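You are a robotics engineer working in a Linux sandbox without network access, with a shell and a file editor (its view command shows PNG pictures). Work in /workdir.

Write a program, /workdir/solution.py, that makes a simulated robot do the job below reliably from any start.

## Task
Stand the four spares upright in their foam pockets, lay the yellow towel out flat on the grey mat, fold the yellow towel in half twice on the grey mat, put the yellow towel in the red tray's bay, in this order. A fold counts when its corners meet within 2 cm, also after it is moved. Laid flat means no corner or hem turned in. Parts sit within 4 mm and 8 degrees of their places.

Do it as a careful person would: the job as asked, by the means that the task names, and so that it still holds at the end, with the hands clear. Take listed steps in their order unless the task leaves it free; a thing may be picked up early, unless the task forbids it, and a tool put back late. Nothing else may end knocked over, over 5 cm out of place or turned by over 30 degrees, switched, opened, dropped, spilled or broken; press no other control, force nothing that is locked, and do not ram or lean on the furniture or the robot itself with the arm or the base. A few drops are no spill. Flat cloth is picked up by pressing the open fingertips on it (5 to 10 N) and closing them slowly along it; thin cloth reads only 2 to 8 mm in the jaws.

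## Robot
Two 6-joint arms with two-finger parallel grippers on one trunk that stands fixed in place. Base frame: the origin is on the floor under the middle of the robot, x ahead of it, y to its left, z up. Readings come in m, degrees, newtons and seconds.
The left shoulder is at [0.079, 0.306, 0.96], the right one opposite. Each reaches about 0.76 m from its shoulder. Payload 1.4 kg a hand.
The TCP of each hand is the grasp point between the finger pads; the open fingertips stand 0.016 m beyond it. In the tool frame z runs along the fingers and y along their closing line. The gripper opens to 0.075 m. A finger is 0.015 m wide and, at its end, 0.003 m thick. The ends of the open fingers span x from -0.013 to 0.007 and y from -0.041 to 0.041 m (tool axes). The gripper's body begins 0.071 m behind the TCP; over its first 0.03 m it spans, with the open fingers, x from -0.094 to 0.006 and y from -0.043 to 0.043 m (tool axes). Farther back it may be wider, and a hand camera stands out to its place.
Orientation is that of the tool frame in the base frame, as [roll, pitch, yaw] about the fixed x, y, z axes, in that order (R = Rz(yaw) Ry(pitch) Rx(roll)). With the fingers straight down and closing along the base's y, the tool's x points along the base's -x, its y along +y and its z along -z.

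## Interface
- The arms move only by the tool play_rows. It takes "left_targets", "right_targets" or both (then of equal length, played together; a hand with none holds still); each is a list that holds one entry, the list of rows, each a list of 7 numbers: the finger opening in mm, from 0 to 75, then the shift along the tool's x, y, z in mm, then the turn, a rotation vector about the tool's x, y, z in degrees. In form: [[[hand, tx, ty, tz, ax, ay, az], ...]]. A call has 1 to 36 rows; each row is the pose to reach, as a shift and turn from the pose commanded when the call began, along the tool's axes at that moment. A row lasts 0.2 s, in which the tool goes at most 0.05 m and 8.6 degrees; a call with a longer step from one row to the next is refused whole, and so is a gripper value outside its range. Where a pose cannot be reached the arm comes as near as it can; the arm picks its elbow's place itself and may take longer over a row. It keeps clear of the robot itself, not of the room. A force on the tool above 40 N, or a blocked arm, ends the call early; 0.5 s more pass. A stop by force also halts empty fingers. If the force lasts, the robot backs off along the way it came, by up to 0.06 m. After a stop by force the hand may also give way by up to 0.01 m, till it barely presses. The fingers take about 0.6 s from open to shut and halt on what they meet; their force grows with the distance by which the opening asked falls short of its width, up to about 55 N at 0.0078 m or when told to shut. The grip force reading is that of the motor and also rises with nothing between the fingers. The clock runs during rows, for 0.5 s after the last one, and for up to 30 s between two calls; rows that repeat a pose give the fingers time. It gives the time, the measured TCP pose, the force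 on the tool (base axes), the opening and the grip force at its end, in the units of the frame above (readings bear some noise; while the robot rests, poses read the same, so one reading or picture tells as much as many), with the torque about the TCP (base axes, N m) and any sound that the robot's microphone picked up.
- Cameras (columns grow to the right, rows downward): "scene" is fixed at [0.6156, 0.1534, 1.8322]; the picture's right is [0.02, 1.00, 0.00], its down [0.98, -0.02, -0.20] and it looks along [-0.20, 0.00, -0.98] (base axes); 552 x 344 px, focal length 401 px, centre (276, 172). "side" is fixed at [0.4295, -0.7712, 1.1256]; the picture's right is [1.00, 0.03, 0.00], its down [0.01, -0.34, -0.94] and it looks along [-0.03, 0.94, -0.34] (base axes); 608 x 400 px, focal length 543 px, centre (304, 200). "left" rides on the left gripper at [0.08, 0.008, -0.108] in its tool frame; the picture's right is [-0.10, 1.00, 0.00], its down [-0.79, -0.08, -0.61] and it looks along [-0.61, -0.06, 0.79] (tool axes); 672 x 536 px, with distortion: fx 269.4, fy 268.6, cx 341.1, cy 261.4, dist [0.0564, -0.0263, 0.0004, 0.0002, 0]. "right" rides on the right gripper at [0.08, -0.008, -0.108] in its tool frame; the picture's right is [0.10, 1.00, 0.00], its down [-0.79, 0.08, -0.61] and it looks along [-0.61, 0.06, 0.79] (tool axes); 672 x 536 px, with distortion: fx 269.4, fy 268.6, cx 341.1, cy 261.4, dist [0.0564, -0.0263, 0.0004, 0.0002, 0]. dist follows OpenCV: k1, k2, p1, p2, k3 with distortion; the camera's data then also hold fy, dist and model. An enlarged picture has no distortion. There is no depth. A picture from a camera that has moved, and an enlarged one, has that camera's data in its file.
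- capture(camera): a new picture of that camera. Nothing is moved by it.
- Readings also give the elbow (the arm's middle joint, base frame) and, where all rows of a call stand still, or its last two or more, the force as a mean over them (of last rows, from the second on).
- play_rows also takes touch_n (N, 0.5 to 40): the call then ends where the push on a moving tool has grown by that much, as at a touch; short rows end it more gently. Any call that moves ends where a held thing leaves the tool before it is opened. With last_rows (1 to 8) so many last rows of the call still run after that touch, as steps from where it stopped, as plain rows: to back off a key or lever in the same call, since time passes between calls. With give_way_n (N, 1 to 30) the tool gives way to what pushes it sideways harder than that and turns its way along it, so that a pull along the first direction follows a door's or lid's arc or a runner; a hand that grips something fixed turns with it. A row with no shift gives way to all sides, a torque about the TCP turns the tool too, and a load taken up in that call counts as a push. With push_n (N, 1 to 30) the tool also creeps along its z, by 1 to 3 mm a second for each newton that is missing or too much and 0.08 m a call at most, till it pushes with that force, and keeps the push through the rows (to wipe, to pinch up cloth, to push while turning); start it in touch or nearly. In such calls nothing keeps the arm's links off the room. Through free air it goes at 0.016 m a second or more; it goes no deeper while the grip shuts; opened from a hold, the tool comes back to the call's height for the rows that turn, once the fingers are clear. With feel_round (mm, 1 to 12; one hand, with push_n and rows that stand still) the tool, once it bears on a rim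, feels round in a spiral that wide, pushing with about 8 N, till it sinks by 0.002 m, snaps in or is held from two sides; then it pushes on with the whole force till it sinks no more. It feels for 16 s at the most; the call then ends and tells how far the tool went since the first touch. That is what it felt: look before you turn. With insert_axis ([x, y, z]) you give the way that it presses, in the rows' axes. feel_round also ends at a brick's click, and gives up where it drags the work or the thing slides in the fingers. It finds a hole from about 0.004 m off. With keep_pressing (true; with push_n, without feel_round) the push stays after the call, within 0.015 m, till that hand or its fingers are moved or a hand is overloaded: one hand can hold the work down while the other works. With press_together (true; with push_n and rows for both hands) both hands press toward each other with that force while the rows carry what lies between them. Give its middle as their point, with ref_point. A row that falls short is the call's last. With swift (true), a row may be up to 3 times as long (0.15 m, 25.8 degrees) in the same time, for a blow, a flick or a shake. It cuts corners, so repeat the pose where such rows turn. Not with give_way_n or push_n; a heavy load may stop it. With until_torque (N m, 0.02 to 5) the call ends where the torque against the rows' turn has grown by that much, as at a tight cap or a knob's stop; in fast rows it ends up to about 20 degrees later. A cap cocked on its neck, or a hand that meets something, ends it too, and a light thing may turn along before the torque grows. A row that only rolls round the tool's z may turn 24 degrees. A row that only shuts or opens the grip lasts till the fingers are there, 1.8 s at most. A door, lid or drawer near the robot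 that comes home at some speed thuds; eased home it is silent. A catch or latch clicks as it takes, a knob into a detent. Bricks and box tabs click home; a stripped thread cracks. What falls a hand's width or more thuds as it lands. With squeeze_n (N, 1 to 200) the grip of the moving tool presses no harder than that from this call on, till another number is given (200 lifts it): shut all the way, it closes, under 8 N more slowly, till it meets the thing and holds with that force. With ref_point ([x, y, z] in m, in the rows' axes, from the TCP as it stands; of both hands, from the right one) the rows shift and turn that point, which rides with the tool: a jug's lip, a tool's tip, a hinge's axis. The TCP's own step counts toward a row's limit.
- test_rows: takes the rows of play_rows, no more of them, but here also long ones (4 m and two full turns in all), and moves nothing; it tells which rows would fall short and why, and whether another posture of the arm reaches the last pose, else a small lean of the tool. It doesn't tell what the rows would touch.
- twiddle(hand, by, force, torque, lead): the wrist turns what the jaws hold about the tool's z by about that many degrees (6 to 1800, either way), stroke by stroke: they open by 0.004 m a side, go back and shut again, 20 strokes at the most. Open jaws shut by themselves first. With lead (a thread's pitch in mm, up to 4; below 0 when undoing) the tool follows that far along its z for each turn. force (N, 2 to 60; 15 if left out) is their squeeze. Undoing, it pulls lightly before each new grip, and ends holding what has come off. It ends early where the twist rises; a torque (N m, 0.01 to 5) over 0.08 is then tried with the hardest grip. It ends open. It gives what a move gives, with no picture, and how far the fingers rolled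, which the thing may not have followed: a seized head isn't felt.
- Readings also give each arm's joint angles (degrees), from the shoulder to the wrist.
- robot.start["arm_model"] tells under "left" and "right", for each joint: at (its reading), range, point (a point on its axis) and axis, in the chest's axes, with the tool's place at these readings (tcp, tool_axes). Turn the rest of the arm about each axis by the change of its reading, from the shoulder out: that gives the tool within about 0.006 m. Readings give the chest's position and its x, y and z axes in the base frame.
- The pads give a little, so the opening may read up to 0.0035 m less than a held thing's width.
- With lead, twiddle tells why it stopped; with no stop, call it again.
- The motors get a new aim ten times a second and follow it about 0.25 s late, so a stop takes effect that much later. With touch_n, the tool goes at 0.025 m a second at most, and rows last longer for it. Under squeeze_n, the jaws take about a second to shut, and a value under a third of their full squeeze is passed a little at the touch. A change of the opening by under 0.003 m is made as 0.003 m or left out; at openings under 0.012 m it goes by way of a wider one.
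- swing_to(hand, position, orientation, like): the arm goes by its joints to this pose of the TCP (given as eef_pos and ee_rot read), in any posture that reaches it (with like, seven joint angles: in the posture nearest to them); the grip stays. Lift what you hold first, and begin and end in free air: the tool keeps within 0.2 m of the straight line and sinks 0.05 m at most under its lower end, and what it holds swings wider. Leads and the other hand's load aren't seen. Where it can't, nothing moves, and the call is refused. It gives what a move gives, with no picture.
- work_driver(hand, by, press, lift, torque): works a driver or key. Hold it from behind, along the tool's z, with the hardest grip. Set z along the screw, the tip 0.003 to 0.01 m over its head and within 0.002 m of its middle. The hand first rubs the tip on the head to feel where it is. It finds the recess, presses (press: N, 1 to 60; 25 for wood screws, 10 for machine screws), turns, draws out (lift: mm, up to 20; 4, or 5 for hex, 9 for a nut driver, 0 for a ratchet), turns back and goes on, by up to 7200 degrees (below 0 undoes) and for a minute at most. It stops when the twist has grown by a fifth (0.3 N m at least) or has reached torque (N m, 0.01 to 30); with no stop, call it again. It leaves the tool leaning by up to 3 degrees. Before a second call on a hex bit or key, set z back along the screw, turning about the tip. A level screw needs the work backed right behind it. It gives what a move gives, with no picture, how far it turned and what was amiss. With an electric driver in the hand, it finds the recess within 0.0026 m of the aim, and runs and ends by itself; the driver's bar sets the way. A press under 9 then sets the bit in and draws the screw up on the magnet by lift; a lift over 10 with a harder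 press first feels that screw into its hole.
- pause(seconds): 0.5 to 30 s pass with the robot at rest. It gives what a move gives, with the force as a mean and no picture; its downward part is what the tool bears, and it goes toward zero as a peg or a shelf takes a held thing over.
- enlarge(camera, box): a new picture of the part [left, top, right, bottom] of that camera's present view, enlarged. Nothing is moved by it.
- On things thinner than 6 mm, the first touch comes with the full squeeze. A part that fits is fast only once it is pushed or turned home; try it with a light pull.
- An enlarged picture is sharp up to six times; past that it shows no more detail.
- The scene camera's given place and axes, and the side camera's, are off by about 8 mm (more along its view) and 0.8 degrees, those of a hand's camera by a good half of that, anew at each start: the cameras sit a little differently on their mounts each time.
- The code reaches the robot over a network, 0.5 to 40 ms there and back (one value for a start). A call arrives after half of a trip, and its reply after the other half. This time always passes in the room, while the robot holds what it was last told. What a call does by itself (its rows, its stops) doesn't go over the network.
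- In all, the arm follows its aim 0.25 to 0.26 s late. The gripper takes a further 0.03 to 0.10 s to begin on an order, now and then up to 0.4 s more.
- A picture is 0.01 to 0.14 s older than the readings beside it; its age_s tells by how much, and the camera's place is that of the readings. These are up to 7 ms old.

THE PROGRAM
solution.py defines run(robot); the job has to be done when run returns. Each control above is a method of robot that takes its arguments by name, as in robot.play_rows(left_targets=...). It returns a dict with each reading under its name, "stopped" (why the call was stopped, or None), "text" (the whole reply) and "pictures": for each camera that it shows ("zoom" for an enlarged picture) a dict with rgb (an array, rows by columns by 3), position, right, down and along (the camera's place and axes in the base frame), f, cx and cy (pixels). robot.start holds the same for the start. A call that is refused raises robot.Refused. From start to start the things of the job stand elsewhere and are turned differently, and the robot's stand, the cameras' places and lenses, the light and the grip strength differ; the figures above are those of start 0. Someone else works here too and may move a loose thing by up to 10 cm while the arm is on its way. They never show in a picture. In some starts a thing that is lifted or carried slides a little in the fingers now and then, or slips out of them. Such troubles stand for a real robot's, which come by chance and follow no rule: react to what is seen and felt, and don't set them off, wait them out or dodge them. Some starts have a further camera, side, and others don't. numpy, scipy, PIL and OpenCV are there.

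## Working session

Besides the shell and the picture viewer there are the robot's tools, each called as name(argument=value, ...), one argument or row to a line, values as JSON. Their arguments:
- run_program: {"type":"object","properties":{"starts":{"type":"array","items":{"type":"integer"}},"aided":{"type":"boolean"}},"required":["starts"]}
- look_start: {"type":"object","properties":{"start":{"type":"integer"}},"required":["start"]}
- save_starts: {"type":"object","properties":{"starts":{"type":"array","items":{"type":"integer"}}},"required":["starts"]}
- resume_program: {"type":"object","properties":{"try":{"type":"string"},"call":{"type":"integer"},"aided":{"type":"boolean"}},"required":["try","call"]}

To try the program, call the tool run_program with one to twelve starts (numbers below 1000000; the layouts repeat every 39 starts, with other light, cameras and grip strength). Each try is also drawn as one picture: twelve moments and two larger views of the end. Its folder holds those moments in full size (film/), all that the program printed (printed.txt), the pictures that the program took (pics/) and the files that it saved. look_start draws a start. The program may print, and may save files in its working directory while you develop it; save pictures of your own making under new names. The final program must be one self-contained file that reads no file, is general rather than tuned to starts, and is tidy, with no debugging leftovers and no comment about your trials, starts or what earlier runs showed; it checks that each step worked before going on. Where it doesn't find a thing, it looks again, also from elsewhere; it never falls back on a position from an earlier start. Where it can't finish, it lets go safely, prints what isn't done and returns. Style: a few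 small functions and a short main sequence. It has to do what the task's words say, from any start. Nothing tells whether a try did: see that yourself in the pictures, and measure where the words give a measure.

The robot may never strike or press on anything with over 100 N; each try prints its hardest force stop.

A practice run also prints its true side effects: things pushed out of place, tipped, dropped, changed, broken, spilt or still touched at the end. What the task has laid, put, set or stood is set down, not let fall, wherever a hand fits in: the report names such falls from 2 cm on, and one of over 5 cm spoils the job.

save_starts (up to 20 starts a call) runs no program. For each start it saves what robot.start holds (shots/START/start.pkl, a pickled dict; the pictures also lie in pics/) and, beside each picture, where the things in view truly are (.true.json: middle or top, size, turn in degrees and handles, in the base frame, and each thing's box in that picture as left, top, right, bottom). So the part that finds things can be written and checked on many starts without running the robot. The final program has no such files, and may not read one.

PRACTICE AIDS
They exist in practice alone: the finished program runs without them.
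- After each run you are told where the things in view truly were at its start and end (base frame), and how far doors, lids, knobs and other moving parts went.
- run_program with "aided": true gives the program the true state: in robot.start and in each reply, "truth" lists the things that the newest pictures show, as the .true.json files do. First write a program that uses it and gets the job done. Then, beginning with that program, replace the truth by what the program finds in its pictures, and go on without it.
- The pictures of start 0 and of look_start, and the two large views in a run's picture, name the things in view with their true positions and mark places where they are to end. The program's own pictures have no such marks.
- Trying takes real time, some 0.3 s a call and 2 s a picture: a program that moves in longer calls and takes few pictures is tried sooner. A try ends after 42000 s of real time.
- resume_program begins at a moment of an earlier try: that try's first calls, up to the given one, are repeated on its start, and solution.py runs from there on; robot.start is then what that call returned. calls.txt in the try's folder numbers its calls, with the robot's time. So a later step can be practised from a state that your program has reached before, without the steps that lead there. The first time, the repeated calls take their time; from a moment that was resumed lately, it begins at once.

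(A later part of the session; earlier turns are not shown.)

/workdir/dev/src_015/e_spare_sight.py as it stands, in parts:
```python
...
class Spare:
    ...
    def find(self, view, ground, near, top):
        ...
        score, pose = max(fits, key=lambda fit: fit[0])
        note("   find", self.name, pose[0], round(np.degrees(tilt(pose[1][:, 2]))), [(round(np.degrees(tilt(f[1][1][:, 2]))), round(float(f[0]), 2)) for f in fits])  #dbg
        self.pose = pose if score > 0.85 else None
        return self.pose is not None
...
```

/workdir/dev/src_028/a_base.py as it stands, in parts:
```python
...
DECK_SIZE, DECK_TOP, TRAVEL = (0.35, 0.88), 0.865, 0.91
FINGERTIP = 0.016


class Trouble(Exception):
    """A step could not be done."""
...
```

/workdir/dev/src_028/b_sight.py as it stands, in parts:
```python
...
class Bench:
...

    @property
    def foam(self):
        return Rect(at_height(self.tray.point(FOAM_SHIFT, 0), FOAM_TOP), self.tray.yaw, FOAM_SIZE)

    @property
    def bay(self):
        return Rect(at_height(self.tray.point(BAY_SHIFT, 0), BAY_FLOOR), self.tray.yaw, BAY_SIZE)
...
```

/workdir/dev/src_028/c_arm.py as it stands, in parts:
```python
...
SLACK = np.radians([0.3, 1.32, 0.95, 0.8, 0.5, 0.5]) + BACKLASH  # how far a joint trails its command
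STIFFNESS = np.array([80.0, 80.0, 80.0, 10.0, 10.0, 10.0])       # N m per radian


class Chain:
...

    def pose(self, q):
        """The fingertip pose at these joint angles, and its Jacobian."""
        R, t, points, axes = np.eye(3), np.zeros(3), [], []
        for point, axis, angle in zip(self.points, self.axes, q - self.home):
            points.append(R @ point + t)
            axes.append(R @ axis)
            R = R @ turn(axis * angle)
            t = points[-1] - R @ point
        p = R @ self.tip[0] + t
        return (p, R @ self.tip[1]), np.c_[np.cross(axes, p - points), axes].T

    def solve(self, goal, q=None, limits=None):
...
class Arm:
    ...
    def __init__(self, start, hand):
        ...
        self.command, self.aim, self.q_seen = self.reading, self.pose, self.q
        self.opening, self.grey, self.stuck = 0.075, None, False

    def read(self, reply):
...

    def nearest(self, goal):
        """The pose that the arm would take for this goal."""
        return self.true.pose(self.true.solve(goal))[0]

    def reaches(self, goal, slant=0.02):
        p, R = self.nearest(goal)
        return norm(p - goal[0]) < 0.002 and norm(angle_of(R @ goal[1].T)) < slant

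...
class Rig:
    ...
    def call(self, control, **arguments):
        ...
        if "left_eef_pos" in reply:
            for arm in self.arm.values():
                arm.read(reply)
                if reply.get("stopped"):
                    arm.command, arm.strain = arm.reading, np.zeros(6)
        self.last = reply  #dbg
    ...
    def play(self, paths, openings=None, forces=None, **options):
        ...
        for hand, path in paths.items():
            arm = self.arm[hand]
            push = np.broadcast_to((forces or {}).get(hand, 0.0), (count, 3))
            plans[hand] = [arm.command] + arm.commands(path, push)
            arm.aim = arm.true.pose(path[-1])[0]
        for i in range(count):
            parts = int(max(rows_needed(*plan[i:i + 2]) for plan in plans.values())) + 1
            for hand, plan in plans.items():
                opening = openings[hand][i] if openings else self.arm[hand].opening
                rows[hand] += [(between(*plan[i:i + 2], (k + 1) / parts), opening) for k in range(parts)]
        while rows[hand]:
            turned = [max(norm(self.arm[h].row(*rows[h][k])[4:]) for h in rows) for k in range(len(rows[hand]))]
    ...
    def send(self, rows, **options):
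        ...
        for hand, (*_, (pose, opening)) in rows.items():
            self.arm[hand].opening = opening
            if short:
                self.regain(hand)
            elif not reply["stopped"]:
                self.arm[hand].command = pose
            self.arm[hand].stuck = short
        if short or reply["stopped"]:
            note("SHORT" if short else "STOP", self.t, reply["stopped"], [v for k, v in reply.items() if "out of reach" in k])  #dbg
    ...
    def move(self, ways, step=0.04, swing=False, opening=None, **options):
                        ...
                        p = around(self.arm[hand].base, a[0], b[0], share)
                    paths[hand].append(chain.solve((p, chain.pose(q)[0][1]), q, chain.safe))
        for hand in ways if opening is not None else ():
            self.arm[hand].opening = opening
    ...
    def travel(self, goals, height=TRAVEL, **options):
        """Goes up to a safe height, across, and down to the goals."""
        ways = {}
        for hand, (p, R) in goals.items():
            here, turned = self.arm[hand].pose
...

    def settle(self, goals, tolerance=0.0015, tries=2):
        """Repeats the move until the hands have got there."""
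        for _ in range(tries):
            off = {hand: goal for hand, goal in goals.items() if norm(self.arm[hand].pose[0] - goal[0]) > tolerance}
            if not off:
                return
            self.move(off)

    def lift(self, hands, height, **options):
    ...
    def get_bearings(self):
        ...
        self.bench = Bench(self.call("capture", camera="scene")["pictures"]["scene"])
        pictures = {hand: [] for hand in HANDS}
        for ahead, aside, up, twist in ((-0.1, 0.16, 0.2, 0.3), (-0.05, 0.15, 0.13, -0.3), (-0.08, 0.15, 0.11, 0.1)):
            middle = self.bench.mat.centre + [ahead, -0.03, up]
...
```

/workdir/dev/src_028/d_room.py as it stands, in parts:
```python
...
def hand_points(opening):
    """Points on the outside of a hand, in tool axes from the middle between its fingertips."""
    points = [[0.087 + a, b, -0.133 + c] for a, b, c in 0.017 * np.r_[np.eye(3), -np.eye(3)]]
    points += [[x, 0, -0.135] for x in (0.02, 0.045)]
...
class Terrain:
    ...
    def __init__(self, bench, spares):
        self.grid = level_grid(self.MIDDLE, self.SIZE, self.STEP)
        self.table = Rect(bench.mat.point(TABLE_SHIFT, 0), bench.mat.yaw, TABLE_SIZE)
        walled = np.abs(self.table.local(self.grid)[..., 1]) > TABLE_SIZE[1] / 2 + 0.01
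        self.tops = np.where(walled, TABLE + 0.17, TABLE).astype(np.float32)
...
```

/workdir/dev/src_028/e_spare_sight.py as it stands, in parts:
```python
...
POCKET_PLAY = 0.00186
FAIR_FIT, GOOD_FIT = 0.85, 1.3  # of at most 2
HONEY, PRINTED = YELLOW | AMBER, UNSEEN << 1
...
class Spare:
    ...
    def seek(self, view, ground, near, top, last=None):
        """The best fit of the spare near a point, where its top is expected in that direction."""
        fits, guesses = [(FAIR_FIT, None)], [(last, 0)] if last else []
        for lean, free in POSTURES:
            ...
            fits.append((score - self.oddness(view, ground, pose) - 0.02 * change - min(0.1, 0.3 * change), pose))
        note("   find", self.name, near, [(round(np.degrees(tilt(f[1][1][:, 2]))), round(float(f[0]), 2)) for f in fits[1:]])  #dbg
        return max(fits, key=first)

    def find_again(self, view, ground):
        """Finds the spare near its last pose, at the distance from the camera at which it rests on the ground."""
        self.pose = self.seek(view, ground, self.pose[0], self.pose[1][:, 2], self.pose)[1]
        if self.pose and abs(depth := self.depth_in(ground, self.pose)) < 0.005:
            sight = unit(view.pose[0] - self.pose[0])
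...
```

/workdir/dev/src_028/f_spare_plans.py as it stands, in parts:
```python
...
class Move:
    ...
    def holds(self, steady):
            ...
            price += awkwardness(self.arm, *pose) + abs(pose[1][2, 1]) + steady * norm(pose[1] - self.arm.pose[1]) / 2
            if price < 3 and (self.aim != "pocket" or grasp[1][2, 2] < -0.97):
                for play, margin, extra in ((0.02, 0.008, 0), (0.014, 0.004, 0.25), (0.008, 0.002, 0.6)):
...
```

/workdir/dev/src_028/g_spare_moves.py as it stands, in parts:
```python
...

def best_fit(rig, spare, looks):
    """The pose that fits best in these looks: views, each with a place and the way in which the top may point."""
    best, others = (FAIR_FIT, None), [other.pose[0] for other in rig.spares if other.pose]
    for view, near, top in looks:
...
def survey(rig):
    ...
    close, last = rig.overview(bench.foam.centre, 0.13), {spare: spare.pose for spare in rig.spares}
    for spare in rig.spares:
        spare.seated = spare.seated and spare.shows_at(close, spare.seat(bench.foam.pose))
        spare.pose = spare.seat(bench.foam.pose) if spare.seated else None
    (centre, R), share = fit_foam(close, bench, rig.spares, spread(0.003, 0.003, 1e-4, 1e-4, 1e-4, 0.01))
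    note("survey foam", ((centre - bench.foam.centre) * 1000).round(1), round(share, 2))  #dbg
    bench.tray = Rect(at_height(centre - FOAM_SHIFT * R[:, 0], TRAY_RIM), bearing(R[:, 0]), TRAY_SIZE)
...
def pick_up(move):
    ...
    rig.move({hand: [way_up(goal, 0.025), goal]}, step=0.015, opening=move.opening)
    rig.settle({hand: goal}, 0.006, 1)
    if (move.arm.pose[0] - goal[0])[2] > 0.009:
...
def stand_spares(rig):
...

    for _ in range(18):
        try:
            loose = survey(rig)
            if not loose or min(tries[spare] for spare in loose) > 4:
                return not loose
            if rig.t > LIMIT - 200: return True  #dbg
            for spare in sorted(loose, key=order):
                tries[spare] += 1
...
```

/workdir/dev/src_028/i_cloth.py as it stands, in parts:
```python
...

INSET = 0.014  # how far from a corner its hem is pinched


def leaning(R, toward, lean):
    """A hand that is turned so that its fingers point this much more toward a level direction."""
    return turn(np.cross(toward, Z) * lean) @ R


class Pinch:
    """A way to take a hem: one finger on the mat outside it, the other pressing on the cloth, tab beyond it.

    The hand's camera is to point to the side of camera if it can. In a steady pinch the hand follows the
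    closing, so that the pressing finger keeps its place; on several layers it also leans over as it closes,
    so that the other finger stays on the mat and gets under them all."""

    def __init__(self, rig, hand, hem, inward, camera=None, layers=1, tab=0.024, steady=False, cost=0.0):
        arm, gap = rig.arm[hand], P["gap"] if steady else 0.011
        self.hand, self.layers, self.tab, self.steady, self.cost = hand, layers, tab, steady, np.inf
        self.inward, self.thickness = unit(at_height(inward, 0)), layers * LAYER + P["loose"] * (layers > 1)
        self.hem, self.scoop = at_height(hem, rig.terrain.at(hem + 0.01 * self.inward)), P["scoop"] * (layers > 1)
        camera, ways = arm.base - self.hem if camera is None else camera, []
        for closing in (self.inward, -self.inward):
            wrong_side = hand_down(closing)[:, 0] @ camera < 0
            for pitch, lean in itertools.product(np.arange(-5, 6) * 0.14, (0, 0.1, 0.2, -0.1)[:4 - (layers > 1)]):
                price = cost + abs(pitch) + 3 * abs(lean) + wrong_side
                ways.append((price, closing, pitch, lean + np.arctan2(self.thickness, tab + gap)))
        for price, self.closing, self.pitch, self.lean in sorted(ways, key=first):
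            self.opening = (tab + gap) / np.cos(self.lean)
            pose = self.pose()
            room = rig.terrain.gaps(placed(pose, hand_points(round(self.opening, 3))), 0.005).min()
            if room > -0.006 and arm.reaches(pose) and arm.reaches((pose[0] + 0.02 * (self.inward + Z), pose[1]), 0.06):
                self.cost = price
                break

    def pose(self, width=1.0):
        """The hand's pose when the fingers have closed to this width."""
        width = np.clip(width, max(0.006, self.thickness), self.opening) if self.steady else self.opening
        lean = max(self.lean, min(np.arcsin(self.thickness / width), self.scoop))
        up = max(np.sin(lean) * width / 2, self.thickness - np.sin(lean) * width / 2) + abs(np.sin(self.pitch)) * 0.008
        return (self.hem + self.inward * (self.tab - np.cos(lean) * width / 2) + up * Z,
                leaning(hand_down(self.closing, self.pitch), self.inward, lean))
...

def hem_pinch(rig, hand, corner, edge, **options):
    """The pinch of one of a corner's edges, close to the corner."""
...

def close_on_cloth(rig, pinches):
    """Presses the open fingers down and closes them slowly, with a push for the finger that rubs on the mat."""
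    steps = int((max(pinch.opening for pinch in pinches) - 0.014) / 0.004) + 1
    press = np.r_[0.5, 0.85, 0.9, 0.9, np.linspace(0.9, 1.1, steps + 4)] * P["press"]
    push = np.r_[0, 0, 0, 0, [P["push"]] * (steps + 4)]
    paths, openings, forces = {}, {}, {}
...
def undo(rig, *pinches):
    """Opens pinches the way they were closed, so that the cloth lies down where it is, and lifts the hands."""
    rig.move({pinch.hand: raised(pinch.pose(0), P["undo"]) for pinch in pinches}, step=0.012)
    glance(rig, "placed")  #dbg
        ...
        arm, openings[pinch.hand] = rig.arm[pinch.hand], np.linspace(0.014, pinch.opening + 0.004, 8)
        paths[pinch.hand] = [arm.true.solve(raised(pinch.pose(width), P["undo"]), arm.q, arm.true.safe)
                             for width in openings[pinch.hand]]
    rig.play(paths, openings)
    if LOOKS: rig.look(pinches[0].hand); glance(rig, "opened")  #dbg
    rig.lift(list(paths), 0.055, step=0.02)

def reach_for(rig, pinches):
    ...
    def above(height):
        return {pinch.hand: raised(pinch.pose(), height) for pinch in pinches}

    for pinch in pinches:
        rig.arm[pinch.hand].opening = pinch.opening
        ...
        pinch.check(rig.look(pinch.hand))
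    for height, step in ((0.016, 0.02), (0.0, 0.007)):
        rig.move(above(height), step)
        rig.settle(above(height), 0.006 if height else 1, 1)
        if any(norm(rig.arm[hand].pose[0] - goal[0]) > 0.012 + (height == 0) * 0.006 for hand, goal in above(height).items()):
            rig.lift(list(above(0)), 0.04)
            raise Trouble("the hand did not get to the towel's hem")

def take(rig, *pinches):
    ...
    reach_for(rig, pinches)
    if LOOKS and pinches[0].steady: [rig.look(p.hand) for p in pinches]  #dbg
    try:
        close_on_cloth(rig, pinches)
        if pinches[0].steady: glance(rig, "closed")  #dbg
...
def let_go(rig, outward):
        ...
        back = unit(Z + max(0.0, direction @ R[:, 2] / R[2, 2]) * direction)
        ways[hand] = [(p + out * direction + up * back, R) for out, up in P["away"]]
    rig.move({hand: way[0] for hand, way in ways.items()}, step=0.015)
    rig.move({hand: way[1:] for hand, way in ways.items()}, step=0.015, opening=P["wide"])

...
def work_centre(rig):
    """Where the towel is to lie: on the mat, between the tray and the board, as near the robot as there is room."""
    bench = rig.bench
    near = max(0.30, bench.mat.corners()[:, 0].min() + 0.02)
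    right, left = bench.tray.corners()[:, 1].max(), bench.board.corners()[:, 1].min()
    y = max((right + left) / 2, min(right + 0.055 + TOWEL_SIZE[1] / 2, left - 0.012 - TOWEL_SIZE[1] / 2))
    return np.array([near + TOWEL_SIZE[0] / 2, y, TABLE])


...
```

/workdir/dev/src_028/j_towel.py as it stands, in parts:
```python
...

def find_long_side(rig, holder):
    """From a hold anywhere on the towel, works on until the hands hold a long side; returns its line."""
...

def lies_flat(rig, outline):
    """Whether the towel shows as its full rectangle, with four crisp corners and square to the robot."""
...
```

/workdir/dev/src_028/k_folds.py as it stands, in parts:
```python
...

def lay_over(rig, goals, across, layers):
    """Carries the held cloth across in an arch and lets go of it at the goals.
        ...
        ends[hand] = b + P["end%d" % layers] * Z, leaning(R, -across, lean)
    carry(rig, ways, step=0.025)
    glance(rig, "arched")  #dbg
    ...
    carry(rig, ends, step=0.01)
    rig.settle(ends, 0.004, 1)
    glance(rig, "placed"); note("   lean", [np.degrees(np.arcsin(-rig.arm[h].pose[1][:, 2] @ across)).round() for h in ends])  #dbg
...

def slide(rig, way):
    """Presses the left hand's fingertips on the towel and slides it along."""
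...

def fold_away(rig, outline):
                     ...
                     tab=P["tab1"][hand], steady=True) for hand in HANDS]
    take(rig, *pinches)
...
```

```bash
cd /workdir; for d in runs/030_start{18,24,15,46,20,14} runs/027_start{39,40,41,44}; do echo == $d; awk '/^STEP/{s=0} /^STEP fold_away/{s=1} s&&/GLANCE arched/{p=1} s&&p&&/ right p=/{print} /GLANCE let go/{p=0}' $d/log.txt | sed -E 's/ +/ /g; s/ w=.* dq/ dq/' | cut -c1-170; done
```

```text
== runs/030_start18
 t=415.0 right p=[0.4262 0.0254 0.7504] e=[0.3 3.6 4.4] r=[ 0.7 -0.5 0.3] tilt=18 F=[-4.2 -1.3 3.1] dq=[ 0.2 -1.1 1.1 -0.9 -0.3 -0.1]
 t=415.8 right p=[0.4273 0.0255 0.749 ] e=[1.4 3.7 3. ] r=[ 0.9 -0.4 0.4] tilt=18 F=[-2.8 -0.4 2.7] dq=[ 0.1 -0.4 0.1 -0.5 -0.5 -0.3]
 t=417.5 right p=[0.4311 0.0183 0.7468] e=[ -7.6 -5.3 -12.8] r=[-1.7 1.7 0.4] tilt=17 F=[-0.2 0.8 -1.5] dq=[ 0.2 1.7 -0.4 1.2 0.3 -0.3]
 t=419.7 right p=[0.4595 0.0214 0.8153] e=[ 1.1 -2.3 3.2] r=[-0.2 0.2 -0.2] tilt=20 F=[ 1.6 0.9 -1.7] dq=[-0.2 0.9 -2.6 2. 0.1 -0.1]
== runs/030_start24
 t=499.9 right p=[0.4263 0.0297 0.7526] e=[-0.2 2.9 6.6] r=[ 0.9 -0.3 0.1] tilt=19 F=[1. 1.6 4.1] dq=[ 0.1 -1.7 1.9 -1. -0.5 -0. ]
 t=500.8 right p=[0.4272 0.0296 0.7525] e=[0.7 2.9 6.5] r=[ 0.9 -0.3 0.3] tilt=19 F=[-6.6 -4.4 2.2] dq=[ 0. -1. 0.4 -0.1 -0.5 -0.3]
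 t=503.4 right p=[0.4294 0.0271 0.7557] e=[-3.7 -4.1 -5. ] r=[-0.9 1.2 0.1] tilt=19 F=[ 4.5 3.7 -1.7] dq=[-0.1 1.3 -1.4 1.6 -0.1 -0.2]
 t=505.5 right p=[0.4627 0.0332 0.8251] e=[ 4.9 2.3 12.9] r=[ 0.7 -1.2 -0.1] tilt=20 F=[5. 3.6 0.3] dq=[-0.1 -0.1 -2.7 1.4 0.2 -0. ]
== runs/030_start15
 t=500.4 right p=[0.4424 0.0388 0.7471] e=[-3.4 0.8 1.1] r=[-0.2 0.5 0.3] tilt=18 F=[-7.6 -3. 3.1] dq=[ 0.3 0.4 -1. 1.1 -0.2 -0. ]
 t=503.1 right p=[0.4512 0.0362 0.7472] e=[-0.7 -0.3 -3.1] r=[-0.4 0. 0.4] tilt=18 F=[ 1.3 0.9 -0.2] dq=[ 0.1 0.8 -0.9 0.5 0.3 -0.3]
 t=505.2 right p=[0.4791 0.0408 0.829 ] e=[ 7.1 4.2 26.2] r=[ 1.4 -2.2 0.1] tilt=21 F=[ 0.1 1. -0.5] dq=[-0. -0.7 -4.5 2.7 0.2 -0.2]
== runs/030_start46
 t=639.6 right p=[0.4484 0.0145 0.7462] e=[-0.5 1.7 0.2] r=[ 0.1 0.1 -0.1] tilt=17 F=[-6.1 -3.3 0.1] dq=[ 0.1 0.4 -0.9 0.4 -0.1 0.2]
 t=642.0 right p=[0.4599 0.0139 0.7535] e=[ 2.4 -0.6 0.6] r=[ 0.2 -0.3 0.6] tilt=17 F=[ 1.7 0.1 -1.7] dq=[-0.2 0.2 -0.6 0.2 -0.1 -0.8]
 t=644.0 right p=[0.4777 0.0135 0.8072] e=[ 0.5 -0.8 1.9] r=[-0.1 -0.3 -0.1] tilt=19 F=[ 0. 1. -2.2] dq=[-0. -0.7 0.9 -0.5 0.3 0.1]
== runs/030_start20
 t=334.1 right p=[ 0.436 -0.0019 0.7495] e=[8.9 5.8 3.5] r=[ 1.3 -1.8 -0.1] tilt=19 F=[-6.6 -4.2 1.6] dq=[-0.1 0.2 -1.7 -0.7 0.1 0.1]
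 t=335.1 right p=[ 0.4244 -0.0111 0.7471] e=[-2.7 -3.4 1.1] r=[-0.5 0.8 -0.3] tilt=20 F=[ 4.7 5.1 -1. ] dq=[-0.2 -0.2 0.4 0.7 -0.2 0.1]
 t=337.1 right p=[ 0.4306 -0.0144 0.7558] e=[ 1.1 -2.6 2.2] r=[ 0. 0. -0.] tilt=19 F=[ 2.2 2.4 -1.3] dq=[-0.3 -0.5 0.6 0. 0. -0.3]
 t=339.2 right p=[ 0.4664 -0.0061 0.8144] e=[ 9. 5.8 10.2] r=[ 1.6 -2.2 -0.1] tilt=17 F=[-0.6 0. -0.9] dq=[-0.1 -0.6 -1.3 -0.7 0. 0. ]
== runs/030_start14
 t=292.1 right p=[0.4244 0.0817 0.7467] e=[-5.1 -0.9 0.7] r=[-0.3 1.1 -0.2] tilt=21 F=[-4.2 -2.9 4.5] dq=[ 0.1 0. -0.1 1. -0.6 0.4]
 t=292.9 right p=[0.424 0.0807 0.7447] e=[-5.4 -1.9 -1.3] r=[-0.4 1.3 -0. ] tilt=21 F=[-2.9 -0.4 3. ] dq=[ 0. 0. 0.3 0.8 -0.6 0.2]
 t=295.8 right p=[0.4373 0.082 0.757 ] e=[5.2 0.5 7.7] r=[ 0.5 -1.2 0. ] tilt=21 F=[-3. -1.8 -0.7] dq=[-0.2 -1.1 0.5 -0.4 0.4 -0.3]
 t=297.9 right p=[0.4562 0.0834 0.8096] e=[3. 2.1 8.1] r=[ 0.6 -0.9 0.2] tilt=23 F=[-1. -0.9 -1.2] dq=[ 0. -0.4 -1.1 0.5 0.1 -0.2]
 t=621.7 right p=[0.4291 0.0884 0.7499] e=[-7. -0.4 3.9] r=[-0.3 1.3 -0. ] tilt=21 F=[0.3 2. 4.6] dq=[ 0.2 -0.3 -0.1 1.5 -0.7 0.4]
 t=622.4 right p=[0.4301 0.0879 0.7493] e=[-6. -0.8 3.4] r=[-0.2 1.3 -0.1] tilt=21 F=[-6.3 -3.6 3.6] dq=[ 0.1 -0.3 -0.1 1.4 -0.7 0.3]
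 t=624.1 right p=[0.4458 0.0915 0.7579] e=[4.4 4.7 9.4] r=[ 1.1 -1.2 0.1] tilt=22 F=[-4.2 -2.8 -1.2] dq=[ 0. -0.9 -0.2 -0.5 0. -0. ]
 t=626.1 right p=[0.4634 0.089 0.8099] e=[3. 1.7 8.8] r=[ 0.4 -0.7 0.5] tilt=23 F=[5.2 4.7 0. ] dq=[-0. 0.8 -3.6 2.2 0.1 -0.5]
== runs/027_start39
 t=508.0 right p=[0.4228 0.0274 0.7469] e=[2.3 3.8 0.9] r=[ 0.5 -0.6 0.1] tilt=19 F=[-7.5 -3.1 2.8] dq=[ 0.2 0.4 -1.1 -0.1 -0.1 0. ]
 t=508.9 right p=[0.4227 0.0262 0.7491] e=[2.2 2.6 3.1] r=[ 0.6 -0.7 0.1] tilt=19 F=[ 5.2 5.2 -0.1] dq=[ 0.1 -0.7 0.6 -0.8 -0.1 -0. ]
 t=511.1 right p=[0.4272 0.0254 0.7522] e=[-0.7 -1.7 -2.8] r=[-0.1 0.2 -0.1] tilt=19 F=[ 6.4 4.6 -0.9] dq=[-0.1 -0.4 1.4 -0.8 -0. -0. ]
 t=513.1 right p=[0.4559 0.0245 0.8088] e=[ 3.3 -0.4 2.4] r=[ 0. -0.5 -0. ] tilt=20 F=[ 3.9 3.4 -0.5] dq=[-0.1 0.5 -1.5 0.6 0.3 -0.2]
== runs/027_start40
 t=495.7 right p=[ 0.4388 -0.0172 0.7481] e=[0.4 2.4 2.1] r=[ 0.4 -0.3 0.1] tilt=20 F=[-6.1 -3.4 1.7] dq=[ 0.2 -0.5 0.3 -0.4 -0.1 0.1]
 t=499.0 right p=[ 0.447 -0.0145 0.7541] e=[ 3. 1.9 -1.3] r=[ 0.3 -0.5 0.3] tilt=19 F=[-0.9 1.2 -2.2] dq=[ 0. 0.8 -1.5 0.2 0.1 -0.2]
 t=501.0 right p=[ 0.4764 -0.0176 0.8111] e=[ 3.1 -0.8 5.6] r=[ 0.2 -0.6 -0.1] tilt=16 F=[ 1.7 3.5 -2.8] dq=[-0.2 -0.2 -1. 0.6 0.1 -0.2]
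== runs/027_start41
 t=411.3 right p=[0.4304 0.1041 0.7491] e=[-1.7 1.8 3.1] r=[ 0. -0. 0.3] tilt=22 F=[-1.2 -1.4 2.5] dq=[ 0.2 -0.2 -0.4 0.5 -0. -0.1]
 t=414.6 right p=[0.4365 0.1033 0.7495] e=[-0.3 2.9 -1.4] r=[ 0.2 -0.1 -0. ] tilt=22 F=[ 1.1 2.5 -1.8] dq=[ 0.2 0.5 -0.7 -0.1 -0. 0.3]
 t=416.8 right p=[0.4589 0.1013 0.8107] e=[5.2 0.9 7. ] r=[ 0.6 -1. 0.3] tilt=25 F=[ 1.4 1.4 -1.7] dq=[-0.2 0.1 -1.6 0.5 0. -0.6]
== runs/027_start44
 t=423.3 right p=[0.4306 0.0233 0.749 ] e=[-1.2 2.4 3. ] r=[0.3 0.2 0. ] tilt=18 F=[-0.3 0.5 3.4] dq=[ 0.1 0. -0.7 0.6 -0.4 0.1]
 t=424.0 right p=[0.4306 0.0223 0.7458] e=[-1.2 1.4 -0.2] r=[ 0.6 0.5 -0.2] tilt=19 F=[4.4 3.5 6.4] dq=[-0.1 -0.1 0.3 -0.2 -0.7 0.2]
 t=426.2 right p=[0.4386 0.0216 0.7507] e=[0.1 0.2 0.2] r=[ 0.2 -0.3 0. ] tilt=18 F=[ 3.9 3.2 -1.5] dq=[ 0. -0.8 1.6 -1.1 0. 0. ]
 t=428.2 right p=[0.4641 0.0221 0.8083] e=[1.7 1. 6.3] r=[-0. -0.5 -0.2] tilt=18 F=[3.3 2.9 0.1] dq=[ 0.1 0.2 -1.9 1.2 0.4 0.2]
```

```bash
cd /workdir; cat dev/ed.py; cat > /tmp/e1.py <<'E'
exec(open('dev/ed.py').read())
# ---- wall and stops
sub('c','''    def pose(self, q):
        """The fingertip pose at these joint angles, and its Jacobian."""
        R, t, points, axes = np.eye(3), np.zeros(3), [], []
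        for point, axis, angle in zip(self.points, self.axes, q - self.home):
            points.append(R @ point + t)
            axes.append(R @ axis)
            R = R @ turn(axis * angle)
            t = points[-1] - R @ point
        p = R @ self.tip[0] + t
        return (p, R @ self.tip[1]), np.c_[np.cross(axes, p - points), axes].T
''','''    def links(self, q):
        """The fingertip pose at these joint angles, and the places and axes of the joints."""
        R, t, points, axes = np.eye(3), np.zeros(3), [], []
        for point, axis, angle in zip(self.points, self.axes, q - self.home):
            points.append(R @ point + t)
            axes.append(R @ axis)
            R = R @ turn(axis * angle)
            t = points[-1] - R @ point
        return compose((t, R), self.tip), np.array(points), axes

    def pose(self, q):
        """The fingertip pose at these joint angles, and its Jacobian."""
        pose, points, axes = self.links(q)
        return pose, np.c_[np.cross(axes, pose[0] - points), axes].T
''')
sub('c','''        self.opening, self.grey, self.stuck = 0.075, None, False
''','''        self.opening, self.grey, self.stuck, self.blocked = 0.075, None, False, []
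        self.leftmost = 0.58  # how far the joints may go toward the wall, until the bench has been seen
''')
sub('c','''    def nearest(self, goal):
        """The pose that the arm would take for this goal."""
        return self.true.pose(self.true.solve(goal))[0]

    def reaches(self, goal, slant=0.02):
        p, R = self.nearest(goal)
''','''    def off_the_wall(self, q):
        """These joint angles, or others that shift the hand far enough to keep its wrist and camera off the wall."""
        (p, R), points, _ = self.true.links(q)
        excess = max(points[:, 1].max(), (p + R @ CAMERA)[1] - 0.01) - self.leftmost
        return self.true.solve((p - excess * Y, R), q, self.true.safe) if excess > 0 else q

    def reaches(self, goal, slant=0.02):
        (p, R), _ = self.true.pose(self.off_the_wall(self.true.solve(goal)))
''')
sub('c','''STIFFNESS = np.array([80.0, 80.0, 80.0, 10.0, 10.0, 10.0])       # N m per radian
''','''STIFFNESS = np.array([80.0, 80.0, 80.0, 10.0, 10.0, 10.0])       # N m per radian
CAMERA = np.array([0.087, 0.0, -0.133])                          # in tool axes, from the fingertips
''')
sub('d','''points = [[0.087 + a, b, -0.133 + c] for a, b, c in 0.017 * np.r_[np.eye(3), -np.eye(3)]]''','''points = list(CAMERA + 0.017 * np.r_[np.eye(3), -np.eye(3)])''')
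sub('c','''                    paths[hand].append(chain.solve((p, chain.pose(q)[0][1]), q, chain.safe))
''','''                    q = chain.solve((p, chain.pose(q)[0][1]), q, chain.safe)
                    paths[hand].append(self.arm[hand].off_the_wall(q))
''')
sub('c','''            self.arm[hand].opening = opening
            if short:
                self.regain(hand)
            elif not reply["stopped"]:
                self.arm[hand].command = pose
            self.arm[hand].stuck = short
''','''            arm = self.arm[hand]
            arm.opening = opening
            if short:
                self.regain(hand)
            elif not reply["stopped"]:
                arm.command = pose
            elif "left the tool" not in reply["stopped"]:
                arm.blocked.append(arm.aim)
            arm.stuck = short
''')
sub('c','''        pictures = {hand: [] for hand in HANDS}
''','''        for arm in self.arm.values():
            arm.leftmost = self.bench.table.corners()[2:, 1].min() - 0.05
        pictures = {hand: [] for hand in HANDS}
''')
sub('b','''    @property
    def foam(self):''','''    @property
    def table(self):
        return Rect(self.mat.point(TABLE_SHIFT, 0), self.mat.yaw, TABLE_SIZE)

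    @property
    def foam(self):''')
sub('d','''        self.grid = level_grid(self.MIDDLE, self.SIZE, self.STEP)
        self.table = Rect(bench.mat.point(TABLE_SHIFT, 0), bench.mat.yaw, TABLE_SIZE)
''','''        self.grid, self.table = level_grid(self.MIDDLE, self.SIZE, self.STEP), bench.table
''')
sub('f','''            if price < 3 and (self.aim''','''            price += 0.7 * sum(norm(pose[0] - p) < 0.06 and norm(pose[1] - R) < 0.6 for p, R in self.arm.blocked)
            if price < 3 and (self.aim''')
# ---- weak fits
sub('e','FAIR_FIT, GOOD_FIT = 0.85, 1.3  # of at most 2','WEAK_FIT, FAIR_FIT, GOOD_FIT = 0.55, 0.85, 1.3  # of at most 2')
sub('e','''        fits, guesses = [(FAIR_FIT, None)], [(last, 0)] if last else []''','''        fits, guesses = [], [(last, 0)] if last else []''')
sub('e','''for f in fits[1:]])  #dbg
        return max(fits, key=first)''','''for f in fits])  #dbg
        return max(fits, key=first, default=(0.0, last))''')
sub('e','''        self.pose = self.seek(view, ground, self.pose[0], self.pose[1][:, 2], self.pose)[1]
''','''        score, pose = self.seek(view, ground, self.pose[0], self.pose[1][:, 2], self.pose)
        self.pose = pose if score > FAIR_FIT else None
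''')
sub('g','''def best_fit(rig, spare, looks):
    """The pose that fits best in these looks: views, each with a place and the way in which the top may point."""
    best, others = (FAIR_FIT, None),''','''def best_fit(rig, spare, looks, least):
    """The pose that fits best in these looks: views, each with a place and the way in which the top may point."""
    best, others = (least, None),''')
sub('g','''    for spare in rig.spares:
        spare.pose = spare.pose or best_fit(rig, spare, scene_looks(rig, places_to_look(rig, spare, last[spare], wide)))
    for spare in rig.spares:
        spare.pose = spare.pose or best_fit(rig, spare, hand_looks(rig, spare))
''','''    for least, spare in itertools.product((FAIR_FIT, WEAK_FIT), rig.spares):
        looks = scene_looks(rig, places_to_look(rig, spare, last[spare], wide))
        spare.pose = spare.pose or best_fit(rig, spare, looks, least)
    for spare in rig.spares:
        spare.pose = spare.pose or best_fit(rig, spare, hand_looks(rig, spare), WEAK_FIT)
''')
sub('g','''    for _ in range(18):
        try:
            loose = survey(rig)
            if not loose or min(tries[spare] for spare in loose) > 4:
                return not loose
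            if rig.t > LIMIT - 200: return True  #dbg
''','''    for _ in range(24):
        try:
            loose = survey(rig)
            if not loose or min(tries[spare] for spare in loose) > 6 or rig.t > PATIENCE + 300:
                return not loose
''')
sub('a','''FINGERTIP = 0.016
''','''FINGERTIP = 0.016

PATIENCE = 1000  # seconds after which the towel is not begun anew
''')
# ---- pinches
cut('i','INSET = 0.014','def hem_pinch','''INSET = 0.014           # how far from a corner its hem is pinched
PRESS, PUSH = 7.0, 3.0  # newtons, down on the cloth and along it


def leaning(R, toward, lean):
    """A hand that is turned so that its fingers point this much more toward a level direction."""
    return turn(np.cross(toward, Z) * lean) @ R


class Pinch:
    """A way to take a hem: one finger on the mat outside it, the other pressing on the cloth, tab beyond it.

    The hand's camera is to point to the side of camera if it can. In a steady pinch the hand follows the
    closing, so that the pressing finger keeps its place; on several layers it also leans over as it closes,
    so that the other finger stays on the mat and gets under them all. With a shove, the pressing finger
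    first draws the hem that far inward, to make room for the other."""

    def __init__(self, rig, hand, hem, inward, camera=None, layers=1, tab=0.024, steady=False, shove=0.0, cost=0.0):
        arm, gap = rig.arm[hand], 0.007 if steady else 0.011
        self.hand, self.layers, self.tab, self.steady, self.shove, self.cost = hand, layers, tab, steady, shove, np.inf
        self.inward, self.thickness = unit(at_height(inward, 0)), layers * LAYER + 0.001 * (layers > 1)
        self.hem = at_height(hem + shove * self.inward, rig.terrain.at(hem + 0.01 * self.inward))
        self.scoop = 0.44 * (layers > 1)
        camera, ways = arm.base - self.hem if camera is None else camera, []
        for closing in (self.inward, -self.inward):
            wrong_side = hand_down(closing)[:, 0] @ camera < 0
            for pitch, lean in itertools.product(np.arange(-5, 6) * 0.14, (0, 0.1, 0.2, -0.1)[:4 - (layers > 1)]):
                price = cost + abs(pitch) + 3 * abs(lean) + wrong_side
                ways.append((price, closing, pitch, lean + np.arctan2(self.thickness, tab + gap)))
        for price, self.closing, self.pitch, self.lean in sorted(ways, key=first):
            self.opening = (tab + gap) / np.cos(self.lean)
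            (p, R), body = self.pose(), hand_points(round(self.opening, 3))
            room = min(rig.terrain.gaps(placed(pose, body), 0.005).min() for pose in ((p, R), self.landing()))
            if room > -0.006 and arm.reaches((p, R)) and arm.reaches((p + 0.02 * (self.inward + Z), R), 0.06):
                self.cost = price
                break

    def pose(self, width=1.0):
        """The hand's pose when the fingers have closed to this width."""
        width = np.clip(width, max(0.006, self.thickness), self.opening) if self.steady else self.opening
        lean = max(self.lean, min(np.arcsin(self.thickness / width), self.scoop))
        drop = np.sin(lean) * width / 2
        up = max(drop, self.thickness - drop) + abs(np.sin(self.pitch)) * 0.008
        return (self.hem + self.inward * (self.tab - np.cos(lean) * width / 2) + up * Z,
                leaning(hand_down(self.closing, self.pitch), self.inward, lean))

    def landing(self):
        """The pose in which the hand comes down; for a shove, that is on the pressing finger alone."""
        change = -self.shove * np.r_[self.inward, 25 * np.cross(self.inward, Z)]
        return shifted(self.pose(), change, self.hem + self.tab * self.inward + self.thickness * Z)

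    def check(self, view):
        """Makes sure by the hand's view that the towel is still there; a steady pinch takes its hem from it."""
        steps = np.arange(-0.025, 0.025, 0.0005)
        line = self.hem + LAYER * Z + np.outer(steps - self.shove, self.inward)
        yellow = view.classes_at(view.project(line)) == YELLOW
        note("   hem", round(steps[yellow.argmax()] * 1000, 1), yellow.mean().round(2))  #dbg
        if not yellow.any() or self.steady and yellow.all():
            raise Trouble("the towel is not where it was seen")
        if self.steady and abs(steps[yellow.argmax()]) < 0.012:
            self.hem = self.hem + steps[yellow.argmax()] * self.inward


''')
sub('i','''def close_on_cloth(rig, pinches):''','''def shove_hem(rig, pinch):
    """Draws the hem inward with the pressing finger, and sets the other one down outside it."""
    rig.move({pinch.hand: pinch.landing()}, forces={pinch.hand: -0.5 * PRESS * Z})
    rig.move({pinch.hand: pinch.pose()}, step=0.003, forces={pinch.hand: PUSH * pinch.inward - 0.5 * PRESS * Z})
    pinch.hem = pinch.hem + pinch.inward * (pinch.inward @ (rig.arm[pinch.hand].pose[0] - pinch.pose()[0]))
    rig.look(pinch.hand); glance(rig, "shoved")  #dbg


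def close_on_cloth(rig, pinches):''')
sub('i','* P["press"]','* PRESS'); sub('i','[P["push"]]','[PUSH]')
sub('i','raised(pinch.pose(0), P["undo"])','raised(pinch.pose(0), 0.005)'); sub('i','raised(pinch.pose(width), P["undo"])','raised(pinch.pose(width), 0.005)')
sub('i','''    if LOOKS: rig.look(pinches[0].hand); glance(rig, "opened")  #dbg
''','')
sub('i','''raised(pinch.pose(), height) for pinch in pinches}

''','''raised(pinch.landing(), height) for pinch in pinches}

''')
sub('i','''    for height, step in ((0.016, 0.02), (0.0, 0.007)):
        rig.move(above(height), step)
        rig.settle(above(height), 0.006 if height else 1, 1)
        if any(norm(rig.arm[hand].pose[0] - goal[0]) > 0.012 + (height == 0) * 0.006 for hand, goal in above(height).items()):
            rig.lift(list(above(0)), 0.04)
''','''    for height, step, tolerance in ((0.016, 0.02, 0.012), (0.0, 0.007, 0.018)):
        rig.move(above(height), step)
        if height:
            rig.settle(above(height), 0.006)
        if any(norm(rig.arm[hand].pose[0] - goal[0]) > tolerance for hand, goal in above(height).items()):
            rig.lift(list(above(0)), 0.04)
''')
sub('c','''    def settle(self, goals, tolerance=0.0015, tries=2):
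        """Repeats the move until the hands have got there."""
        for _ in range(tries):
            off = {hand: goal for hand, goal in goals.items() if norm(self.arm[hand].pose[0] - goal[0]) > tolerance}
            if not off:
                return
            self.move(off)
''','''    def settle(self, goals, tolerance):
        """Repeats the move for the hands that have not got there."""
        off = {hand: goal for hand, goal in goals.items() if norm(self.arm[hand].pose[0] - goal[0]) > tolerance}
        if off:
            self.move(off)
''')
sub('g','rig.settle({hand: goal}, 0.006, 1)','rig.settle({hand: goal}, 0.006)')
sub('i','''    if LOOKS and pinches[0].steady: [rig.look(p.hand) for p in pinches]  #dbg
    try:
''','''    try:
        if pinches[0].shove:
            shove_hem(rig, pinches[0])
''')
sub('i','''    ways = {}
    for hand, direction in outward.items():''','''    ways, away = {}, ((0.004, 0.007), (0.008, 0.016), (0.016, 0.035), (0.016, 0.06))
    for hand, direction in outward.items():''')
sub('i','in P["away"]]','in away]'); sub('i','opening=P["wide"]','opening=0.03')
sub('i','''    """Where the towel is to lie: on the mat, between the tray and the board, as near the robot as there is room."""
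    bench = rig.bench
    near = max(0.30, bench.mat.corners()[:, 0].min() + 0.02)
    right, left = bench.tray.corners()[:, 1].max(), bench.board.corners()[:, 1].min()
    y = max((right + left) / 2, min(right + 0.055 + TOWEL_SIZE[1] / 2, left - 0.012 - TOWEL_SIZE[1] / 2))
    return np.array([near + TOWEL_SIZE[0] / 2, y, TABLE])
''','''    """Where the towel is to lie: on the mat, near the robot, clear of the tray and, if there is room, of the board."""
    bench = rig.bench
    near, right = max(0.30, bench.mat.corners()[:, 0].min() + 0.02), bench.tray.corners()[:, 1].max()
    room = bench.board.corners()[:, 1].min() - 0.012 - TOWEL_SIZE[1] - right
    gap = np.clip(room, 0.027, 0.055) if room > 0.01 else 0.045
    return np.array([near + TOWEL_SIZE[0] / 2, right + gap + TOWEL_SIZE[1] / 2, TABLE])
''')
# ---- long side
cut('j','def find_long_side','def lies_flat','''def find_long_side(rig, outline):
    """Takes the towel and changes grips until the hands hold a long side; returns its line."""
    chosen = take_long_side(rig, outline)
    holder, failures = "left" if chosen else take_any_corner(rig, outline), 0
    for _ in range(6):
        line = (chosen or take_lowest_corner(rig, holder)) and Line(rig)
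        if line and line.span > 0.374:
            holder, chosen = take_upper_flap(rig, line)
            line = chosen and Line(rig)
        if line and (0.285 if chosen else 0.325) < line.span <= 0.374:
            return line
        chosen, failures = False, failures + (not line)
        if failures == 2:
            break
        if line:
            rig.grip([holder], 0.03)
            holder = OTHER[holder]
    raise Trouble("no long side of the towel was found")


def spread_towel(rig, outline):
    """Hangs the towel up by a long side and lays it out on the mat."""
    find_long_side(rig, outline).lay(TOWEL_SIZE[0] - 0.02, 0.008)
    let_go(rig, {hand: X for hand in HANDS})


''')
# ---- folds
cut('k','def lay_over','    carry(rig, ways, step=0.025)','''# A fold's way: its length, its points as shares of that along and up, and the hand's last lean and height.
FIRST_FOLD = 0.235, ((0.2, 0.5), (0.5, 0.48), (0.78, 0.3), (0.93, 0.15)), 0.5, 0.011
SECOND_FOLD = 0.33, ((0.2, 0.3), (0.5, 0.5), (0.75, 0.38), (0.93, 0.14)), 0.95, 0.019
STRIP, BUNDLE = (0.141, 0.381), (0.144, 0.194)


def lay_over(rig, goals, across, fold):
    """Carries the held cloth across in an arch and lets go of it at the goals.

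    The fingers come to point back along the cloth, so that its hem is not bent up."""
    ways, ends, (reach, points, lean, height) = {}, {}, fold
    for hand, (b, R) in goals.items():
        a = b - max(reach, (b - rig.arm[hand].pose[0]) @ across) * across
        arch = [(a + (b - a) * along + reach * up * Z, leaning(R, -across, lean * min(1, 1.4 * along)))
                for along, up in points]
        ways[hand] = [pose for pose in arch if (pose[0] - rig.arm[hand].pose[0]) @ across > 0]
        ends[hand] = b + height * Z, leaning(R, -across, lean)
''')
sub('l','''STRIP, BUNDLE = (0.141, 0.381), (0.144, 0.194)


''','')
sub('k','rig.settle(ends, 0.004, 1)','rig.settle(ends, 0.004)')
cut('k','def slide','def fold_away','')
sub('k','''                     tab=P["tab1"][hand], steady=True) for hand in HANDS]''','''                     tab=tab, steady=True) for hand, tab in zip(HANDS, (0.0195, 0.0155))]''')
sub('k','''    for hand in HANDS:
        goal = middle + (SIDE[hand] * (span / 2 + 0.002) + P["shear"]) * left - P["short1"][hand] * ahead
''','''    for hand, short in zip(HANDS, (-0.004, 0.0115)):
        goal = middle + (SIDE[hand] * (span / 2 + 0.002) + 0.005) * left - short * ahead
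''')
sub('k','lay_over(rig, goals, ahead, 1)','lay_over(rig, goals, ahead, FIRST_FOLD)')
cut('k','def fold_across','def stow','''def fold_across(rig, outline):
    """Folds the right end of the strip onto the left one; a little short, as carrying draws the upper layers on."""
    ahead, left, _ = outline.box().axes.T
    start, end = (outline.nearest(outline.tip(ahead + side * left) - 0.062 * ahead) for side in (-1, 1))
    ways = (Pinch(rig, "left", start, left, layers=2, tab=0.03, steady=True, shove=shove) for shove in (0, 0.016))
    pinch = min(ways, key=lambda way: way.cost + 40 * way.shove)
    take(rig, pinch)
    goal = at_height(end, TABLE) - 0.02 * left + 0.004 * ahead
    note("FOLD left start", rel(rig, start), "end", rel(rig, end), "b", rel(rig, goal), "w", rig.arm["left"].width, "shove", pinch.shove)  #dbg
    lay_over(rig, {"left": (goal, hand_down(pinch.closing))}, left, SECOND_FOLD)
    return [outline.tip(ahead + left)]


def turn_bundle(rig, outline):
    """Presses on the folded towel and slides it round, so that the right hand reaches its loose corners."""
    box, bench = outline.box(), rig.bench
    goal = Rect([max(0.27, bench.mat.corners()[:, 0].min() + 0.015) + BUNDLE[1] / 2,
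                 bench.tray.corners()[:, 1].max() + 0.04 + BUNDLE[0] / 2, TABLE], bench.bay.yaw + np.pi / 2, BUNDLE)
    diagonal = unit([*box.size, 0])
    hold = np.r_[box.size / 2, 4 * LAYER] - 0.0615 * diagonal, hand_down(diagonal)
    way = [compose((at_height(box.centre + (goal.centre - box.centre) * shift, TABLE - 0.002),
                    turn(Z * (box.yaw + (goal.yaw - box.yaw) * twist))), hold)
           for shift, twist in ((0, 0), (0.25, 0), (0.5, 0.4), (0.75, 0.8), (1, 1))]
    rig.travel({"left": raised(way[0], 0.045)}, opening=0.075)
    rig.move({"left": way[0]}, step=0.012)
    rig.move({"left": way[1:]}, step=0.018, forces={"left": -4 * Z})
    rig.lift(["left"], 0.05, step=0.02)


''')
s=open('src/k_folds.py').read(); s=s[:s.index('def stow')]+'''def stow(rig, outline):
    """Takes the folded towel by its four loose corners, hangs it over the bay and lays it in."""
    box, bay = outline.box(), rig.bench.bay
    ahead, left, _ = box.axes.T
    hem = outline.nearest(outline.tip(left - ahead) - 0.028 * left)
    pinch = Pinch(rig, "right", hem, ahead, -left, layers=4, tab=0.04, steady=True)
    take(rig, pinch)
    length = at_height(box.point(box.size[0] / 2, 0) - pinch.pose(0)[0], 0)

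    def arc(*points):
        p, R = pinch.pose(0)
        return {"right": [(p + along * length + up * norm(length) * Z, R) for along, up in points]}

    carry(rig, arc((0.2, 0.36), (0.45, 0.8), (0.55, 1.38)), step=0.025)
    spin = turn(Z * (bay.yaw - box.yaw))
    pinch.hem = bay.point(0.008, 0) + spin @ at_height(pinch.hem - box.centre, 0)
    pinch.inward, pinch.closing, length = spin @ pinch.inward, spin @ pinch.closing, spin @ length
    carry(rig, arc((0.95, 1.38)), step=0.025)
    carry(rig, arc((0.95, 1.05), (0.85, 0.88), (0.5, 0.58), (0.1, 0.24), (0, 0.12)), step=0.02)
    pinch.scoop = 0.78
    undo(rig, pinch)
    glance(rig, "left")  #dbg
'''; open('src/k_folds.py','w').write(s)
sub('l','P["tolerance"] + 0.001','0.016 + 0.001')
sub('l','''            if rig.t > LIMIT - 200 * (step is spread_towel and outline.area < 0.06) or step.__name__ == P.get("until"): return False  #dbg
            steps.append(spread_towel if steps[-3:] == [step] * 3 else step)
''','''            steps.append(spread_towel if steps[-3:] == [step] * 3 else step)
            if steps[-1] is spread_towel and rig.t > PATIENCE:
                break
''')
E
python3 /tmp/e1.py; grep -n 'P\[\|LOOKS\|LIMIT\|\.nearest(' src/*.py | grep -v "outline.nearest"
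```

```text
def sub(f,a,b):
    f='/workdir/'+(f if '/' in f else __import__('glob').glob(f'/workdir/src/{f}_*.py')[0][9:]); s=open(f).read(); assert s.count(a)==1,(f,s.count(a),a); open(f,'w').write(s.replace(a,b))
def cut(f,a,z,b):
    """Replaces from a up to (not including) z."""
    f='/workdir/'+(f if '/' in f else __import__('glob').glob(f'/workdir/src/{f}_*.py')[0][9:]); s=open(f).read(); assert s.count(a)==1,(f,s.count(a),a); i=s.index(a); j=s.index(z,i+1) if z else len(s); open(f,'w').write(s[:i]+b+s[j:])
src/b_sight.py:28:        flat = np.clip(P[..., :2] / np.maximum(P[..., 2:], 1e-6), -3, 3)
```

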